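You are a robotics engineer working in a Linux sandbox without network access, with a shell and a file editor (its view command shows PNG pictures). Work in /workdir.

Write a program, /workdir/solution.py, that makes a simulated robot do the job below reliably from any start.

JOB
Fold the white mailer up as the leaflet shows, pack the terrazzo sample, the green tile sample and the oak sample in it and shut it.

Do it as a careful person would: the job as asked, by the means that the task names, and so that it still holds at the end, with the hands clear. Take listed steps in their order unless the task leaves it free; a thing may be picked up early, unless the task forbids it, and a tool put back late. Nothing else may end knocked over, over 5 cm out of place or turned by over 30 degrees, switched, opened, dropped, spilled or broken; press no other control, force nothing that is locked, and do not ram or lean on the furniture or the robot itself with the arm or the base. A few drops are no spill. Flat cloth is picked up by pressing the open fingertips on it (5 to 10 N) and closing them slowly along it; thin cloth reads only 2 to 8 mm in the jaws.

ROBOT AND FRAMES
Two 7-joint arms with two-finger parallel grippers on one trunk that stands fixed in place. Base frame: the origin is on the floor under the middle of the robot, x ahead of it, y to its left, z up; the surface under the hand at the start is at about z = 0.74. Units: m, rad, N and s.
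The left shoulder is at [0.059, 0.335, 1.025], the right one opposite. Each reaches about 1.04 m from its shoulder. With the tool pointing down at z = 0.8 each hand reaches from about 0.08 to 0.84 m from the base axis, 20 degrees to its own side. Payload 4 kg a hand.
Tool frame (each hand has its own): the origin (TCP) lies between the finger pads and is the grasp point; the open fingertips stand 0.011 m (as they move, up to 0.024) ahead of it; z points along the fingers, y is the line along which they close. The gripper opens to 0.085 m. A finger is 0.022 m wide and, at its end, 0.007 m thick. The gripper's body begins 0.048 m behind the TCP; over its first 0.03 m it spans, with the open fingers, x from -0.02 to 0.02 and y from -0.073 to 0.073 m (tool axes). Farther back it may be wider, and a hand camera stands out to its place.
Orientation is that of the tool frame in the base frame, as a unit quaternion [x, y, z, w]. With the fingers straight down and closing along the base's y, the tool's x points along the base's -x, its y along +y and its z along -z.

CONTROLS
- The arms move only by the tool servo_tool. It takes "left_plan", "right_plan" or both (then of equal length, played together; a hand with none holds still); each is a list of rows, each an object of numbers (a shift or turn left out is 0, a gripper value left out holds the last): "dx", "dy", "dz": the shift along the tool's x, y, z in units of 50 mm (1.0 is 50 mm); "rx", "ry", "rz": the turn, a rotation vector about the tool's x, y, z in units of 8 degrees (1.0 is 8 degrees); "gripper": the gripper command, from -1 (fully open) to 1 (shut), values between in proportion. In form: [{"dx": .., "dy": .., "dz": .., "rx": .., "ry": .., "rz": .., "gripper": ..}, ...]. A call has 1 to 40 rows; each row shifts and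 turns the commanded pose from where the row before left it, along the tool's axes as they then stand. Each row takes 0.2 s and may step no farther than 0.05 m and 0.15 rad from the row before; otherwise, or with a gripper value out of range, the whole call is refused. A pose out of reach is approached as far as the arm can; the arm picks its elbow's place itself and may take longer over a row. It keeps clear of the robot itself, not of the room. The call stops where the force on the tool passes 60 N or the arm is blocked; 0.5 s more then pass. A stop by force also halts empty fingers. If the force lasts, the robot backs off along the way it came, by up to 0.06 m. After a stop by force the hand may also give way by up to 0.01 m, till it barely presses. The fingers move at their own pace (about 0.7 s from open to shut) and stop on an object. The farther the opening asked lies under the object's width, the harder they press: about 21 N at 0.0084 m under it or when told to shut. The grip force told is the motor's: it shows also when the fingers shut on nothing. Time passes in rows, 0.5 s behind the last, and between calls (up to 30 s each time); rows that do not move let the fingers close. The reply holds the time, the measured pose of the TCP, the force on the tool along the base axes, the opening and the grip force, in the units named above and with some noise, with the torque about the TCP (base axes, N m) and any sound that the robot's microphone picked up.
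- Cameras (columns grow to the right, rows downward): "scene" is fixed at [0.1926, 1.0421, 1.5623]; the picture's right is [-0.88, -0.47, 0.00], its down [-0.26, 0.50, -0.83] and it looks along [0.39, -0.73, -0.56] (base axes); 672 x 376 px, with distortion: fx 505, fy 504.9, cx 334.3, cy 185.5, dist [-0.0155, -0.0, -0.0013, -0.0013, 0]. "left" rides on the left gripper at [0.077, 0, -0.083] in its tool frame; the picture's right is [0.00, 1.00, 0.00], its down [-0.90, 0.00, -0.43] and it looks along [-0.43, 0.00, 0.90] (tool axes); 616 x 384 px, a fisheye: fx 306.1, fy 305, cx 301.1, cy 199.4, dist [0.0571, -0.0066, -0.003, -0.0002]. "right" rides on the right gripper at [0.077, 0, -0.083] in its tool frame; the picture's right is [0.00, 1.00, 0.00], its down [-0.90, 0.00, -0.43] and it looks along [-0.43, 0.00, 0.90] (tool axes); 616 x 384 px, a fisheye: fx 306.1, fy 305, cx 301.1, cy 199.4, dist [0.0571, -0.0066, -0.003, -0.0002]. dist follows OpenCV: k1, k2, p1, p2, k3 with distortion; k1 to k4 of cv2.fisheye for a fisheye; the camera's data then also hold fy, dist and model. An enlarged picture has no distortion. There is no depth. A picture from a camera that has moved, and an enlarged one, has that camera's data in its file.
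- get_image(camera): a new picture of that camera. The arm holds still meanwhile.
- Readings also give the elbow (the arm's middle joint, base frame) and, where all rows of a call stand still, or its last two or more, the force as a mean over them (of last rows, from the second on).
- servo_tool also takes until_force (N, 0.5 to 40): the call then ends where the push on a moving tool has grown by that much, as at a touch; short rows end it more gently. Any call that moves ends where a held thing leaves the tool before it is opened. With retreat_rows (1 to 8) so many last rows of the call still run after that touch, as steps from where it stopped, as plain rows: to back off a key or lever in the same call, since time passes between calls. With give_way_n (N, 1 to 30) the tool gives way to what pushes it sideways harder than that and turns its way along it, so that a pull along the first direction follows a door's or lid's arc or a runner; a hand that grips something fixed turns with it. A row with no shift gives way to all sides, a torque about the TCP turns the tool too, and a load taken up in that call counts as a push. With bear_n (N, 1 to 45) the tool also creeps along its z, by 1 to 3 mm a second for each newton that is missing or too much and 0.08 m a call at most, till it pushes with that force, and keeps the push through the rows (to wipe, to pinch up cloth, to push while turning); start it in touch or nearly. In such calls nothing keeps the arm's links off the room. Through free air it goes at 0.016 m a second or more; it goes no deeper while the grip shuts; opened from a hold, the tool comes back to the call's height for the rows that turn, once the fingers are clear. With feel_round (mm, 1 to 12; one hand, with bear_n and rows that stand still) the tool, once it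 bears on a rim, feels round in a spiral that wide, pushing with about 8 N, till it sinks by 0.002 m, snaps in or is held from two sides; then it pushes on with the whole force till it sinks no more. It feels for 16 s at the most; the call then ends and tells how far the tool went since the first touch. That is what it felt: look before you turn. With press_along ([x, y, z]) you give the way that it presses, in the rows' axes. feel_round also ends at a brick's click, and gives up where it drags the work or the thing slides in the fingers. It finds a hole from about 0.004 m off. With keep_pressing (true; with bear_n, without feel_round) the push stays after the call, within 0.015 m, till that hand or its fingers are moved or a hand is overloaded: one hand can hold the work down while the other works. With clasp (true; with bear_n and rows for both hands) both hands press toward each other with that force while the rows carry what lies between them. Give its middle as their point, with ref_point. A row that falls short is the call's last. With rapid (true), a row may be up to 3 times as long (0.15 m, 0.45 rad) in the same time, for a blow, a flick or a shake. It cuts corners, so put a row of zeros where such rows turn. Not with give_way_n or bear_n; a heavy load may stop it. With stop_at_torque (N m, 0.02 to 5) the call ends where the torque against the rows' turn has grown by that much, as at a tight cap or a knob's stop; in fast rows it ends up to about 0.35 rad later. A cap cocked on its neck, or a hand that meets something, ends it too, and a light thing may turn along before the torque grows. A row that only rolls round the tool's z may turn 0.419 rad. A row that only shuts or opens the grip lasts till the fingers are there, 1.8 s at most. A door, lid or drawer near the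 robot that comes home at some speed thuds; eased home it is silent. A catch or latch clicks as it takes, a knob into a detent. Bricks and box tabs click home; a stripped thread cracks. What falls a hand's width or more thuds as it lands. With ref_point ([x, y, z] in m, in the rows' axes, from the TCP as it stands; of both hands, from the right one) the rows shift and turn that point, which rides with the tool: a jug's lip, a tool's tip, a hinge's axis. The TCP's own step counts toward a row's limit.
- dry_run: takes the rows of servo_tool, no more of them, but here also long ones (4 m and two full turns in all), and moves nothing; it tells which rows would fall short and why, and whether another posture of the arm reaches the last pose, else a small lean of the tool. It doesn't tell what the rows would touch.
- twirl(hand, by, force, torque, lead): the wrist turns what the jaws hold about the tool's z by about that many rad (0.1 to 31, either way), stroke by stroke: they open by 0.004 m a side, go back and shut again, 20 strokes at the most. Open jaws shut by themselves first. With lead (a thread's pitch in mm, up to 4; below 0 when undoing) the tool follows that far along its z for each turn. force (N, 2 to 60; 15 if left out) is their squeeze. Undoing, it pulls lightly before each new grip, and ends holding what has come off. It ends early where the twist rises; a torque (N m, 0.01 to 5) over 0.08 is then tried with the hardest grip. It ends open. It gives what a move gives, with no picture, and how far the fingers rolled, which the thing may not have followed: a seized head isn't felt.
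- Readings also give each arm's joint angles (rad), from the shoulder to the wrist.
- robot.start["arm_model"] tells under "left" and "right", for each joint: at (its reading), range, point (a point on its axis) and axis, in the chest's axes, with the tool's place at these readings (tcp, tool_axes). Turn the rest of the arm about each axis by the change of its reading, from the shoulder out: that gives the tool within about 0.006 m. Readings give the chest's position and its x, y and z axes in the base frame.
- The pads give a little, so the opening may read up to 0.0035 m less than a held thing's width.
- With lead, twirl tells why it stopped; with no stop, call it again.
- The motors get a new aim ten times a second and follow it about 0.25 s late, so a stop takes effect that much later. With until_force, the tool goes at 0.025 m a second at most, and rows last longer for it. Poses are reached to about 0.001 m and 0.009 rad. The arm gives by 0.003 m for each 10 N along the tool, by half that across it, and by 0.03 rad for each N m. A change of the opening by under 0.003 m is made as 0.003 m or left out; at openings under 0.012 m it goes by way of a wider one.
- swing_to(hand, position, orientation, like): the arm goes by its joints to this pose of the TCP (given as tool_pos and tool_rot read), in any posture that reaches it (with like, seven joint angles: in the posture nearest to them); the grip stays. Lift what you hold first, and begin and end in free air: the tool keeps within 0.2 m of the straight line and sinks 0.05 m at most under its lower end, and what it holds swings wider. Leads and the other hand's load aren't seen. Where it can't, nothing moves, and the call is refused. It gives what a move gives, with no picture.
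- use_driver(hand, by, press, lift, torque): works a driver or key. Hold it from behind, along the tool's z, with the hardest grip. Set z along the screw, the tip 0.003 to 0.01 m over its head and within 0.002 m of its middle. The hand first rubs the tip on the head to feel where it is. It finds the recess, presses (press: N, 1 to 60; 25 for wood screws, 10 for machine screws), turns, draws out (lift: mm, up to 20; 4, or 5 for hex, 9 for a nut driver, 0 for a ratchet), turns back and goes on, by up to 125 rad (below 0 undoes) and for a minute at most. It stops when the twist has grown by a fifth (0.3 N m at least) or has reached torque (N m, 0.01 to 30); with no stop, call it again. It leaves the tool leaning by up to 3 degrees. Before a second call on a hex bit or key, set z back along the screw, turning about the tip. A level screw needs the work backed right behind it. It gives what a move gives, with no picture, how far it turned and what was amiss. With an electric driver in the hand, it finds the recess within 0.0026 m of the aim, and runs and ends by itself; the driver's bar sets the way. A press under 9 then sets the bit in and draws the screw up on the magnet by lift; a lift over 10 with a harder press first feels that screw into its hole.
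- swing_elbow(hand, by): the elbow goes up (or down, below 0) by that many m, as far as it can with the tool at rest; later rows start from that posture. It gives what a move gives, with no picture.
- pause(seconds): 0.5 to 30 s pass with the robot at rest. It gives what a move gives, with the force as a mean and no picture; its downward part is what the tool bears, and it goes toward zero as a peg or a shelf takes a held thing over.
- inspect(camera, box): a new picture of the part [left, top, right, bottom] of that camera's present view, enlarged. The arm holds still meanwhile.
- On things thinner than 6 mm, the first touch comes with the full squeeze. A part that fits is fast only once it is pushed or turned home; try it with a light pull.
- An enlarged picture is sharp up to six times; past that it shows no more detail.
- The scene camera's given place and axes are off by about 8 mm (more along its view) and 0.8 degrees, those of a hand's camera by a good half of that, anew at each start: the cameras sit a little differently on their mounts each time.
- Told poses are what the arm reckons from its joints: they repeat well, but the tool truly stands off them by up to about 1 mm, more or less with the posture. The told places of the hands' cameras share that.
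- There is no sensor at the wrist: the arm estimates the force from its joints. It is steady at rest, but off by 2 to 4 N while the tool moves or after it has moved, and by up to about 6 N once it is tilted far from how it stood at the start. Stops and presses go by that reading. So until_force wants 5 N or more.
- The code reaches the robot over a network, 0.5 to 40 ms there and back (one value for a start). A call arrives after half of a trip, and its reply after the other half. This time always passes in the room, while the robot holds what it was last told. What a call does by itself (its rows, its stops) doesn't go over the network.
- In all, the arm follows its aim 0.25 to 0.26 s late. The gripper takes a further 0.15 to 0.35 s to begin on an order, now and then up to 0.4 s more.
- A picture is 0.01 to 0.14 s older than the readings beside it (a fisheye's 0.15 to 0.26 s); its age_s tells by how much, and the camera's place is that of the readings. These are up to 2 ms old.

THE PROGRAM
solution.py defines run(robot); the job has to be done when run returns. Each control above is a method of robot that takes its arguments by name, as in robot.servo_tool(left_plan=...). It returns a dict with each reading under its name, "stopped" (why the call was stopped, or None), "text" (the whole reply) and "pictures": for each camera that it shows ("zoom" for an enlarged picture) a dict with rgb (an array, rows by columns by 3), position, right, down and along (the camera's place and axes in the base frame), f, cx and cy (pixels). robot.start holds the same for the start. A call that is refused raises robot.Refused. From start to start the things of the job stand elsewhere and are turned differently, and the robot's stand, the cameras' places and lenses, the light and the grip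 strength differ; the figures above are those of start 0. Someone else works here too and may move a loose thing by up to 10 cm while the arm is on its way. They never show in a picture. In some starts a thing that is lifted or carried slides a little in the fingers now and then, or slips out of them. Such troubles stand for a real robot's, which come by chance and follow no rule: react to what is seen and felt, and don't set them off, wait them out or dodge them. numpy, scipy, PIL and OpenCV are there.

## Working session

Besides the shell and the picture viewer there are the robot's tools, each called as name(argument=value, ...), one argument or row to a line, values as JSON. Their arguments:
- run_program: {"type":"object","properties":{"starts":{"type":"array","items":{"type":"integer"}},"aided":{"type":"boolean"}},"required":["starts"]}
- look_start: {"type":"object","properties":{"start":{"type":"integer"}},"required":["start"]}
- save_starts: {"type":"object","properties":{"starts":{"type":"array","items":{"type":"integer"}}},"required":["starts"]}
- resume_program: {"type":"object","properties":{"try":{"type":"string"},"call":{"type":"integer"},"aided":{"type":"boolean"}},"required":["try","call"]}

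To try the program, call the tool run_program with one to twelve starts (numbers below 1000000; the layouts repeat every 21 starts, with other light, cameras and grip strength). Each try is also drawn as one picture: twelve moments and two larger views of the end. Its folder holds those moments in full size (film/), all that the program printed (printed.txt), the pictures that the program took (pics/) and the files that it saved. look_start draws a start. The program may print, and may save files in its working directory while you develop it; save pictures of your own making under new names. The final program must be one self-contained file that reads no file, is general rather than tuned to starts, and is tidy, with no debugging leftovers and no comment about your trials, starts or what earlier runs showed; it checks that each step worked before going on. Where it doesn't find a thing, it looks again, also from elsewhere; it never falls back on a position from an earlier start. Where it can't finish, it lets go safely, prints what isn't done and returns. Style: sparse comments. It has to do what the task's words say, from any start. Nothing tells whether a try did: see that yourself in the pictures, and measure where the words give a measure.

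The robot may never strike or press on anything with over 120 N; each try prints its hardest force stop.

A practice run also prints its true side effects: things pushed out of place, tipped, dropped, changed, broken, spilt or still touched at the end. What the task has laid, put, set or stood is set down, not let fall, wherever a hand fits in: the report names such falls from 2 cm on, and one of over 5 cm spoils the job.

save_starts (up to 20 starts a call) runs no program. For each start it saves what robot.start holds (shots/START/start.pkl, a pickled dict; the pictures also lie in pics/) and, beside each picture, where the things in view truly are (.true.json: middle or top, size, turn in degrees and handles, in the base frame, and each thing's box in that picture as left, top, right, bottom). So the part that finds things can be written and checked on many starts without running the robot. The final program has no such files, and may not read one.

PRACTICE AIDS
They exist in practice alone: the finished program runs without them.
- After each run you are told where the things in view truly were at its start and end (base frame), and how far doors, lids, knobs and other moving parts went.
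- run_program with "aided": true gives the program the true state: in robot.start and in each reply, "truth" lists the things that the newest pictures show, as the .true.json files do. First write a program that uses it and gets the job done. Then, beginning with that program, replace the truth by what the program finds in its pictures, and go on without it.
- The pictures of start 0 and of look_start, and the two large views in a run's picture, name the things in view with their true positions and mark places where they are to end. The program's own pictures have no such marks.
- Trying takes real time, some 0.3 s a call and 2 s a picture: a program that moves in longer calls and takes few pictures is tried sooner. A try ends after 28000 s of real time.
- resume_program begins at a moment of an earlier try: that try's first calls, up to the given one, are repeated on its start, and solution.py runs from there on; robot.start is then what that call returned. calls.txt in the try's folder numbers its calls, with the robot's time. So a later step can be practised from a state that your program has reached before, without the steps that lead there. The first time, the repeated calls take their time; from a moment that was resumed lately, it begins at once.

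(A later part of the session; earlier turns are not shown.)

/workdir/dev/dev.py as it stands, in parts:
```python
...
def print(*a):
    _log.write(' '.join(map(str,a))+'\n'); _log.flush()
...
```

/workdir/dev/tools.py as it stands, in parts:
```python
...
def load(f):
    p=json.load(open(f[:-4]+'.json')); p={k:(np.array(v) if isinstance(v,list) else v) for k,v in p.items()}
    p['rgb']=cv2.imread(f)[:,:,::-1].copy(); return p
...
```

```bash
cd /workdir; head -45 runs/040_start8/log.txt | cut -c1-210; echo; head -24 runs/040_start1/log.txt | cut -c1-210
```

```text
#8 12s FIRST est None true (545.3 0.7 -81.7) 
   mounts {1: array([ 3.4,  4.7,  9.1,  0.3, -0. ,  0.2]), -1: array([-0. ,  5.6,  7.9,  0.4, -0.2, -0.2])} edge 434.0
   sample terrazzo 0.9 824.0 -172.0 51.0
   sample green tile 0.89 624.0 -300.0 171.0
   sample oak 0.89 792.0 312.0 174.0
#12 15s SURVEY est (545.9 -0.8 278.5) true (545.0 1.0 -82.0)  t[ 824 -170  748   51    0] g[ 622 -301  748  170    0] o[793 312 748 171   0]
   still 0.87977815 0.6995771501803338
#18 26s pressed | r [100.1  31.8   3. ] o0 F[ 1 -3 12] j[ 23  53 -40] | l [-99.9  46.6   2.7] o0 F[-3 -2 13] j[ -2  48 -22]
#19 30s dragged | r [ 95.6 -27.3   3.1] o0 F[ 1  6 10] j[ 23  44 -45] | l [-99.2  16.9   2.5] o0 F[ 2  3 14] j[ -2  43 -24]
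   sample terrazzo 0.9 824.0 -172.0 51.0
   sample green tile 0.89 624.0 -304.0 172.5
   sample oak 0.89 792.0 312.0 174.0
#24 38s SURVEY est (504.6 -2.3 272.4) true (504.0 -1.0 -88.0)  t[ 824 -170  748   51    0] g[ 622 -301  748  170    0] o[793 312 748 171   0]
drag green tile [ 624. -304.  740.] [ 624. -368.  740.]
   sample green tile 0.83 624.0 -304.0 171.0
#29 51s pressed | r [306.1 106.7  16.3] o0 F[ 0 -2 14] j[ 22  52 -19] | l [-213.    -7.   439.7] o85 F[ 0 -1  0] j[ 12  94 156]
#30 53s dragged | r [368.4 105.4  15.9] o0 F[-2 -1 11] j[ 24  52 -13] | l [-213.    -6.9  439.6] o85 F[-1 -1  0] j[ 12  94 156]
   sample terrazzo 0.9 824.0 -172.0 51.0
   sample green tile 0.92 624.0 -364.0 171.0
   sample oak 0.89 792.0 312.0 174.0
#35 61s SURVEY est (504.6 -2.5 272.4) true (504.0 -1.0 -88.0)  t[ 824 -170  748   51    0] g[ 623 -363  748  170    0] o[793 312 748 171   0]
drag oak [792. 312. 740.] [732. 316. 740.]
   sample oak 0.55 800.0 308.0 168.0
   sample terrazzo 0.9 824.0 -172.0 51.0
   sample green tile 0.92 624.0 -364.0 171.0
   sample oak 0.89 792.0 312.0 174.0
#42 75s SURVEY est (504.5 -2.3 272.4) true (504.0 -1.0 -88.0)  t[ 824 -170  748   51    0] g[ 623 -363  748  170    0] o[793 312 748 171   0]
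drag oak [792. 312. 740.] [732. 316. 740.]
   sample oak 0.54 800.0 308.0 168.0
   sample terrazzo 0.91 824.0 -172.0 51.0
   sample green tile 0.92 624.0 -364.0 171.0
   sample oak 0.88 792.0 312.0 174.0
#49 90s SURVEY est (504.7 -2.4 272.4) true (504.0 -1.0 -88.0)  t[ 824 -170  748   51    0] g[ 623 -363  748  170    0] o[793 312 748 171   0]
drag oak [792. 312. 740.] [732. 316. 740.]
   sample oak 0.55 800.0 308.0 168.0
   sample terrazzo 0.9 824.0 -172.0 51.0
   sample green tile 0.92 624.0 -364.0 171.0
   sample oak 0.89 792.0 312.0 174.0
#56 104s SURVEY est (504.6 -2.2 272.4) true (504.0 -1.0 -88.0)  t[ 824 -170  748   51    0] g[ 623 -363  748  170    0] o[793 312 748 171   0]
drag oak [792. 312. 740.] [732. 316. 740.]
   sample oak 0.55 800.0 308.0 168.0
   sample terrazzo 0.92 824.0 -172.0 51.0
   sample green tile 0.92 624.0 -364.0 171.0
   sample oak 0.88 792.0 308.0 172.5
#63 118s SURVEY est (504.6 -2.4 272.4) true (504.0 -1.0 -88.0)  t[ 824 -170  748   51    0] g[ 623 -363  748  170    0] o[793 312 748 171   0]

   !! call 1 servo_tool None ['right hand out of reach, approached as far as the arm can: row 7 (row 7: joint 6, 7 at its end (1 is at the shoulder); short by 0.006 m and 0.087 rad)']
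#8 6s FIRST est None true (688.8 -111.3 106.3) 
   mounts {1: array([6.1, 0.4, 2.8, 0. , 0.2, 0.5]), -1: array([-0.6, -1.6,  1.8,  0.2, -0.1, -0. ])} edge 386.0
   sample terrazzo 0.92 620.0 -356.0 90.0
   sample green tile 0.92 820.0 -388.0 70.5
   sample oak 0.93 824.0 300.0 48.0
#12 9s SURVEY est (687.8 -110.9 106.2) true (689.0 -111.0 106.0)  t[ 622 -355  748   89    0] g[ 822 -390  748   72    0] o[ 826  300  748 -129    0]
   !! call 13 servo_tool None ['right hand out of reach, approached as far as the arm can: row 4 (row 4: joint 6, 7 at its end (1 is at the shoulder); short by 0.008 m and 0.105 rad)']
   still 0.99023837 0.7557314693090481
   !! call 17 servo_tool None ['right hand out of reach, approached as far as the arm can: row 1 (row 1: joint 6, 7 at its end (1 is at the shoulder); short by 0.014 m and 0.122 rad)']
   !! call 18 servo_tool None ['right hand out of reach, approached as far as the arm can: row 2 (row 2: joint 6, 7 at its end (1 is at the shoulder); short by 0.004 m and 0.035 rad)']
#18 14s pressed | r [-51.3 195.1 392.2] o0 F[-2  1  1] j[ -58  117 -175] | l [302.9  80.2 370.6] o0 F[0 0 0] j[ 15  89 107]
   !! call 19 servo_tool None ['right hand out of reach, approached as far as the arm can: row 1 (row 1: joint 6, 7 at its end (1 is at the shoulder); short by 0.008 m and 0.07 rad)']
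#19 15s dragged | r [-52.7 194.5 387.8] o0 F[-1  2  3] j[ -59  118 -175] | l [297.3  78.3 360.3] o0 F[0 0 0] j[ 15  87 103]
   !! call 20 servo_tool None ['right hand out of reach, approached as far as the arm can: row 1 (row 1: joint 6, 7 at its end (1 is at the shoulder); short by 0.017 m and 0.122 rad)']
   sample terrazzo 0.94 620.0 -356.0 90.0
   sample green tile 0.93 820.0 -388.0 70.5
   sample oak 0.93 824.0 300.0 48.0
#24 19s SURVEY est (687.6 -110.9 106.2) true (689.0 -111.0 106.0)  t[ 622 -355  748   89    0] g[ 822 -390  748   72    0] o[ 826  300  748 -129    0]
   !! call 25 servo_tool None ['right hand out of reach, approached as far as the arm can: row 4 (row 4: joint 6, 7 at its end (1 is at the shoulder); short by 0.008 m and 0.087 rad)']
   still 0.9910357 0.9770171533554349
   !! call 29 servo_tool None ['right hand out of reach, approached as far as the arm can: row 1 (row 1: joint 6, 7 at its end (1 is at the shoulder); short by 0.014 m and 0.122 rad)']
   !! call 30 servo_tool None ['right hand out of reach, approached as far as the arm can: row 2 (row 2: joint 6, 7 at its end (1 is at the shoulder); short by 0.004 m and 0.035 rad)']
#30 24s pressed | r [-50.4 194.3 390.6] o0 F[-1  2  2] j[ -59  117 -175] | l [303.   79.9 371.2] o0 F[0 1 2] j[ 15  89 108]
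```

```bash
cd /workdir && ls runs/040_start8/pics | grep png | head -22 | tr '\n' ' '; RUN=runs/040_start8 dev/p 3 616 0 2 4 6 10 13; python3 - <<'P'
import pickle,numpy as np
for i in range(21):
    s=pickle.load(open(f'/workdir/shots/{i}/start.pkl','rb')); print(i,np.degrees(s['left_joint angles']).round(),np.degrees(s['right_joint angles']).round())
P
```

```text
000_left.png 000_right.png 000_scene.png 004_right.png 005_left.png 009_right.png 010_left.png 013_right.png 014_left.png 018_right.png 019_left.png 029_right.png 030_left.png 034_right.png 043_right.png 044_left.png 048_left.png 052_right.png 053_left.png 057_left.png 061_right.png 062_left.png 0 [-12.  28. -38.  90.  18.  68. 150.] [-15.  30. -51.  80.  23.  81. 144.]
1 [  1.  23. -42.  81.  16.  81. 137.] [  36.   29.   59.   93.  -25.   73. -152.]
2 [ -2.  29. -34.  80.  16.  76. 147.] [-36.  31. -75.  82.  30.  89. 143.]
3 [ -3.  31. -40.  77.  20.  78. 144.] [-24.  32. -64.  80.  28.  85. 141.]
4 [-30.  28. -60.  90.  24.  76. 148.] [-17.  30. -52.  82.  23.  79. 144.]
5 [ 11.  36. -28.  71.  16.  78. 142.] [  35.   31.   60.   90.  -27.   75. -151.]
6 [  1.  19. -35.  84.  11.  81. 144.] [-14.  32. -50.  83.  24.  77. 142.]
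7 [ 13.  36. -27.  70.  16.  78. 141.] [  37.   25.   73.   87.  -24.   86. -144.]
8 [ -6.  15. -37.  87.   9.  82. 149.] [-39.  38. -82.  90.  37.  85. 136.]
9 [ -5.  19. -43.  85.  13.  80. 142.] [-23.  32. -63.  82.  28.  83. 141.]
10 [  3.  28. -27.  78.  13.  77. 150.] [-31.  33. -72.  81.  31.  88. 140.]
11 [ -7.  29. -42.  78.  19.  80. 146.] [-24.  31. -56.  92.  26.  72. 144.]
12 [ 11.  37. -30.  72.  18.  75. 140.] [-46.  37. -87.  91.  37.  88. 138.]
13 [ -8.  34. -46.  84.  25.  73. 140.] [-31.  22. -72.  89.  21.  84. 138.]
14 [ 15.  21. -24.  77.   8.  83. 142.] [-50.  35. -89.  89.  35.  90. 141.]
15 [ -2.  30. -35.  80.  17.  75. 146.] [-48.  35. -87.  89.  35.  89. 140.]
16 [ 17.  22. -21.  80.   8.  80. 142.] [  34.   30.   61.   90.  -27.   76. -150.]
17 [-28.  34. -52.  85.  28.  75. 153.] [ -40.   26.    0.   87.   -0.   68. -139.]
18 [ 24.  37. -16.  51.  10.  93. 144.] [-52.  35. -91.  90.  35.  90. 141.]
19 [-17.  31. -53.  83.  25.  78. 143.] [ -3.  31. -39.  80.  20.  76. 144.]
20 [  8.  21. -31.  78.  11.  84. 141.] [  29.   36.   53.   81.  -29.   77. -155.]
```

View /workdir/tmp/a.png

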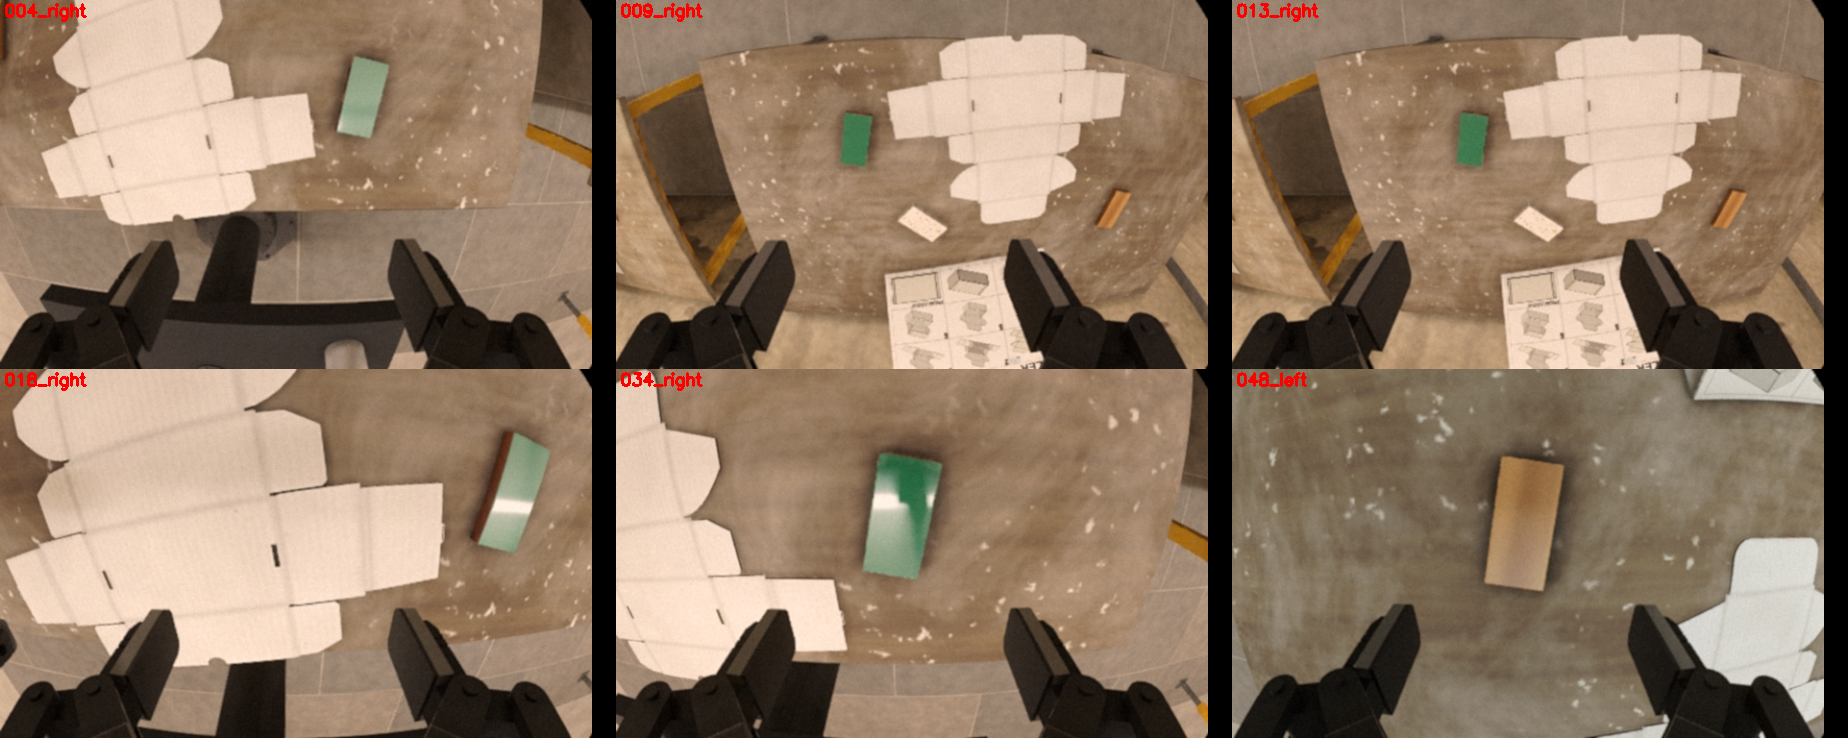

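```bash
cd /workdir && wc -l src/* dev/*.py && cat dev/b
```

```text
   178 src/a_core.py
   103 src/b_rig.py
   276 src/c_eyes.py
    99 src/d_plan.py
    29 src/e_moves.py
   262 src/f_steps.py
   207 src/g_job.py
    71 dev/chk.py
     1 dev/common.py
    79 dev/dev.py
    22 dev/e1.py
    18 dev/e2.py
    22 dev/e3.py
    32 dev/e4.py
    22 dev/e5.py
    12 dev/e6.py
    95 dev/lib0.py
    58 dev/mock.py
    12 dev/mont.py
    17 dev/t1.py
     7 dev/t10.py
    32 dev/t2.py
    21 dev/t3.py
    38 dev/t4.py
    21 dev/t5.py
    14 dev/t6.py
    32 dev/t7.py
    21 dev/t8.py
    29 dev/t9.py
    12 dev/tools.py
    20 dev/v1.py
    27 dev/v2.py
    10 dev/v3.py
    16 dev/v4.py
     1 dev/x0.py
    58 dev/x1.py
    24 dev/x10.py
    26 dev/x2.py
    20 dev/x3.py
    36 dev/x4.py
    19 dev/x5.py
    50 dev/x6.py
    29 dev/x7.py
    18 dev/x8.py
     7 dev/x9.py
  2203 total
#!/bin/bash
# b [exp.py] [CALL0] : build solution.py (with dev harness + experiment if given)
cd /workdir
python3 - "$@" <<'P'
import sys,glob
s='\n'.join(open(f).read() for f in sorted(glob.glob('src/*.py')))
if len(sys.argv)>1:
    s+='\nCALL0=%s\n'%(sys.argv[2] if len(sys.argv)>2 else 0)+open('dev/dev.py').read()+open('dev/common.py').read()+open('dev/'+sys.argv[1]).read()
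open('solution.py','w').write(s); compile(s,'solution.py','exec')
P
```

```bash
cd /workdir && cat src/a_core.py src/b_rig.py
```

```text
"""Folds a roll-end mailer, packs three samples in it and shuts it.

Lengths are in mm, angles in degrees. The mailer's frame has its origin on the table under the middle of the
base, X along the base and Y toward the lid. side = +1 is the right hand and the mailer's +X end.
"""
import re
from contextlib import contextmanager

import cv2
import numpy as np
from scipy import ndimage
from scipy.spatial.transform import Rotation

EX, EY, EZ = np.eye(3)
HAND = {1: 'right', -1: 'left'}


class Trouble(Exception):
    pass


def vec(*v):
    return np.array(v, float)


def unit(v):
    return np.asarray(v, float) / np.linalg.norm(v)


def sin(a):
    return np.sin(np.radians(a))


def cos(a):
    return np.cos(np.radians(a))


def wrap(a, period=360):
    return (a + period / 2) % period - period / 2


def turn(axis, angle):
    return Rotation.from_rotvec(unit(axis) * np.radians(angle)).as_matrix()


def axes(z, x):
    z = unit(z)
    x = unit(np.asarray(x, float) - z * np.dot(x, z))
    return np.column_stack([x, np.cross(z, x), z])


def reach(opening):
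    """How far the fingertips stand ahead of the TCP."""
    return 24 + 57.2 * (np.sqrt(1 - ((opening / 2 - 5.5) / 57.2) ** 2) - 0.9954)


class Pose:
    """A pose of the TCP with the opening of the fingers."""

    def __init__(self, p, R, opening):
        self.p, self.R, self.opening = np.asarray(p, float), R, opening

    def shifted(self, *d):
        return Pose(self.p + vec(*d), self.R, self.opening)

    def backed(self, distance):
        return self.shifted(*(-distance * self.R[:, 2]))

    def opened(self, opening):
        return Pose(self.p, self.R, opening)

    def mirrored(self, side):
        if side > 0:
            return self
        return Pose(self.p * (-1, 1, 1), np.diag([-1, 1, 1]) @ self.R @ np.diag([1, -1, 1]), self.opening)

    def tip(self):
        return self.p + self.R[:, 2] * reach(self.opening)


def tip_at(point, R, opening=0, finger=0):
    """The pose that puts the middle of the fingertips (or the inner edge of finger +-1) at a point."""
    return Pose(np.asarray(point, float) - R @ vec(0, finger * opening / 2, reach(opening)), R, opening)


class Place:
    """A frame that lies on the table."""

    def __init__(self, x, y, yaw, z):
        self.x, self.y, self.yaw, self.z = x, y, yaw, z
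        self.o, self.R = vec(x, y, z), turn(EZ, yaw)

    def world(self, points):
        return np.asarray(points, float) @ self.R.T + self.o

    def local(self, points):
        return (np.asarray(points, float) - self.o) @ self.R

    def moved(self, x, y):
        return Place(*self.world((x, y, 0))[:2], self.yaw, self.z)

    def toward(self, other, shares):
        change = vec(other.x - self.x, other.y - self.y, wrap(other.yaw - self.yaw))
        return Place(*(vec(self.x, self.y, self.yaw) + shares * change), self.z)

    def distance(self, other):
        return np.linalg.norm(self.o - other.o)

    def __call__(self, pose):
        return Pose(self.world(pose.p), self.R @ pose.R, pose.opening)


# ---------------------------------------------------------------- the blank

CARD = 3.0
WALL_Y, SIDE_X, WALL_H = 51.6, 93.3, 68.7


def both_sides(half):
    return half + [(-x, y) for x, y in half[::-1]]


def make_panels():
    """name: (parent, a point of the crease, the way from the crease into the panel, outline), all laid flat."""
    ear = [(90, 53.7), (133.5, 54), (137.5, 58), (137.5, 102), (112, 116.5), (90, 118)]
    wing = [(82, 123), (91, 124), (100, 127), (112, 134), (123, 143), (133, 154), (141.5, 165), (141.5, 192.5),
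            (82, 213)]
    tuck = [(77.5, 220.1), (77.5, 260.5), (75.8, 269), (71, 276), (64, 280.8), (55.5, 282.5)]
    panels = {
        'base': (None, None, None, both_sides([(93.3, -51.6), (93.3, 51.6)])),
        'front': ('base', (0, -51.6), (0, -1), both_sides([(90, -120.3), (90, -51.6)])),
        'back': ('base', (0, 51.6), (0, 1), both_sides([(90, 51.6), (90, 120.3)])),
        'lid': ('back', (0, 120.3), (0, 1), both_sides([(82, 120.3), (82, 220.1)])),
        'tuck': ('lid', (0, 220.1), (0, 1), both_sides(tuck)),
    }
    for s in (1, -1):
        for name, parent, x, outline in (
                ('front ear', 'front', 90, [(x, -y) for x, y in ear]),
                ('back ear', 'back', 90, ear),
                ('wing', 'lid', 82, wing),
                ('outer', 'base', 93.3, [(93.3, -52), (162.3, -52), (162.3, 52), (93.3, 52)]),
                ('top', ('outer', s), 162.3, [(162.3, -48.3), (169.1, -48), (169.1, 48), (162.3, 48.3)]),
                ('inner', ('top', s), 169.1, [(169.1, -48), (236.5, -45), (236.5, 45), (169.1, 48)])):
            panels[name, s] = (parent, (s * x, 0), (s, 0), [(s * u, v) for u, v in outline])
    return panels


PANELS = make_panels()


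def fold(angles):
    """The rotation and shift that take each flat panel to its folded place."""
    frames = {'base': (np.eye(3), np.zeros(3))}
    for name, (parent, crease, way, _) in PANELS.items():
        if parent:
            R, t = frames[parent]
            angle = angles.get(name, 0)
            if angle:
                Q, c = turn((way[1], -way[0], 0), angle), vec(*crease, CARD / 2)
                R, t = R @ Q, t + R @ (c - Q @ c)
            frames[name] = R, t
    return frames


def on_panel(name, angles, x, y, z=0.0):
    """Where a point of the flat blank goes; z = 0 is the outer face."""
    R, t = fold(angles)[name]
    return R @ vec(x, y, z) + t


def riding(pose, name, angles):
    """Where a pose that is fixed to a panel of the flat blank goes."""
    R, t = fold(angles)[name]
    return Pose(R @ pose.p + t, R @ pose.R, pose.opening)


def sweep(start, end, step):
    return np.linspace(start, end, max(2, int(np.ceil(abs(end - start) / step)) + 1))

# ---------------------------------------------------------------- the robot


def split(R, side):
    """Lean (a rotation vector) and camera bearing of a tool, the bearing within the wrist's range."""
    axis = np.cross(-EZ, R[:, 2])
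    lean = axis * np.arctan2(np.linalg.norm(axis), -R[2, 2]) / max(np.linalg.norm(axis), 1e-9)
    x = Rotation.from_rotvec(-lean).apply(R[:, 0])
    return np.r_[lean, np.radians((np.degrees(np.arctan2(side * x[1], -x[0])) + 50) % 360 - 50)]


def join(parts, side):
    return Rotation.from_rotvec(parts[:3]).as_matrix() @ axes(-EZ, (-np.cos(parts[3]), side * np.sin(parts[3]), 0))


class Rig:
    """Keeps the commanded poses, since the robot's rows are steps from them."""

    def __init__(self, robot):
        self.robot, self.state = robot, robot.start
        self.aim = {side: self.pose(side) for side in HAND}
        self.clicks = 0

    def call(self, name, **arguments):
        reply = getattr(self.robot, name)(**arguments)
        self.clicks += len(re.findall(r'heard:.*click', reply['text']))
        if 'left_tool_pos' in reply:
            self.state = reply
        return reply

    def read(self, side, name):
        return np.array(self.state[f'{HAND[side]}_{name}'], float)

    def pose(self, side):
        return Pose(1000 * self.read(side, 'tool_pos'), Rotation.from_quat(self.read(side, 'tool_rot')).as_matrix(),
                    1000 * float(self.read(side, 'opening')))

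    def force(self, side):
        return self.read(side, 'wrist_force')

    def settle(self, side):
        """Takes the measured pose as the commanded one. Only for a hand that touches nothing."""
        self.aim[side] = self.pose(side).opened(self.aim[side].opening)

    def steps(self, side, path, pace):
        poses, last = [], self.aim[side]
        for goal in path:
            a, b = split(last.R, side), split(goal.R, side)
            swing = np.degrees(np.linalg.norm(b[:3] - a[:3]))
            size = max(np.linalg.norm(goal.p - last.p) / pace, swing / 7)
            n = max(1, int(np.ceil(max(size, np.degrees(abs(b[3] - a[3])) / 8))))
            while True:
                part = [Pose(last.p + (goal.p - last.p) * t, join(a + (b - a) * t, side), goal.opening)
                        for t in np.arange(1, n + 1) / n]
                turns = [Rotation.from_matrix(u.R.T @ v.R).magnitude() for u, v in zip([last] + part, part)]
                if max(turns) < 0.147:
                    break
                n += 1
            poses += part
            last = goal
        return poses

    def rows(self, side, poses):
        rows = []
        for goal in poses:
            last, self.aim[side] = self.aim[side], goal
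            step = np.r_[last.R.T @ (goal.p - last.p) / 50,
                         Rotation.from_matrix(last.R.T @ goal.R).as_rotvec(degrees=True) / 8,
                         np.clip(1 - goal.opening / 42.5, -1, 1)]
            rows.append(dict(zip(('dx', 'dy', 'dz', 'rx', 'ry', 'rz', 'gripper'), map(float, step))))
        return rows

    def move(self, paths, pace=35, carrying=False, **options):
        """Takes each hand through its poses at pace mm a row. False if it was stopped on the way."""
        poses = {side: self.steps(side, path, pace) for side, path in paths.items()}
        while any(poses.values()):
            n = max(map(len, poses.values()))
            poses = {side: path + [(path or [self.aim[side]])[-1]] * (n - len(path)) for side, path in poses.items()}
            plans = {HAND[side] + '_plan': self.rows(side, path[:40]) for side, path in poses.items()}
            reply = self.call('servo_tool', **plans, **options)
            if not reply['stopped'] and 'out of reach' not in reply['text']:
                poses = {side: path[40:] for side, path in poses.items()}
                continue
            wanted = dict(self.aim)
            for side in HAND if reply['stopped'] else poses:
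                self.settle(side)
            # Card that slides off half open fingers also counts as a lost load.
            if carrying or 'left the tool' not in str(reply['stopped']):
                return False
            row = min(int(re.findall(r'row (\d+)', reply['stopped'] + ' row 40')[0]), 40, n)
            poses = {side: self.steps(side, poses[side][row - 1:] if side in poses else [wanted[side]], 45)
                     for side in HAND}
        return True

    def go(self, side, *path, **options):
        return self.move({side: path}, **options)

    def pause(self, seconds):
        self.call('pause', seconds=seconds)

    def picture(self, camera):
        return self.call('get_image', camera=camera)['pictures'][camera]
```

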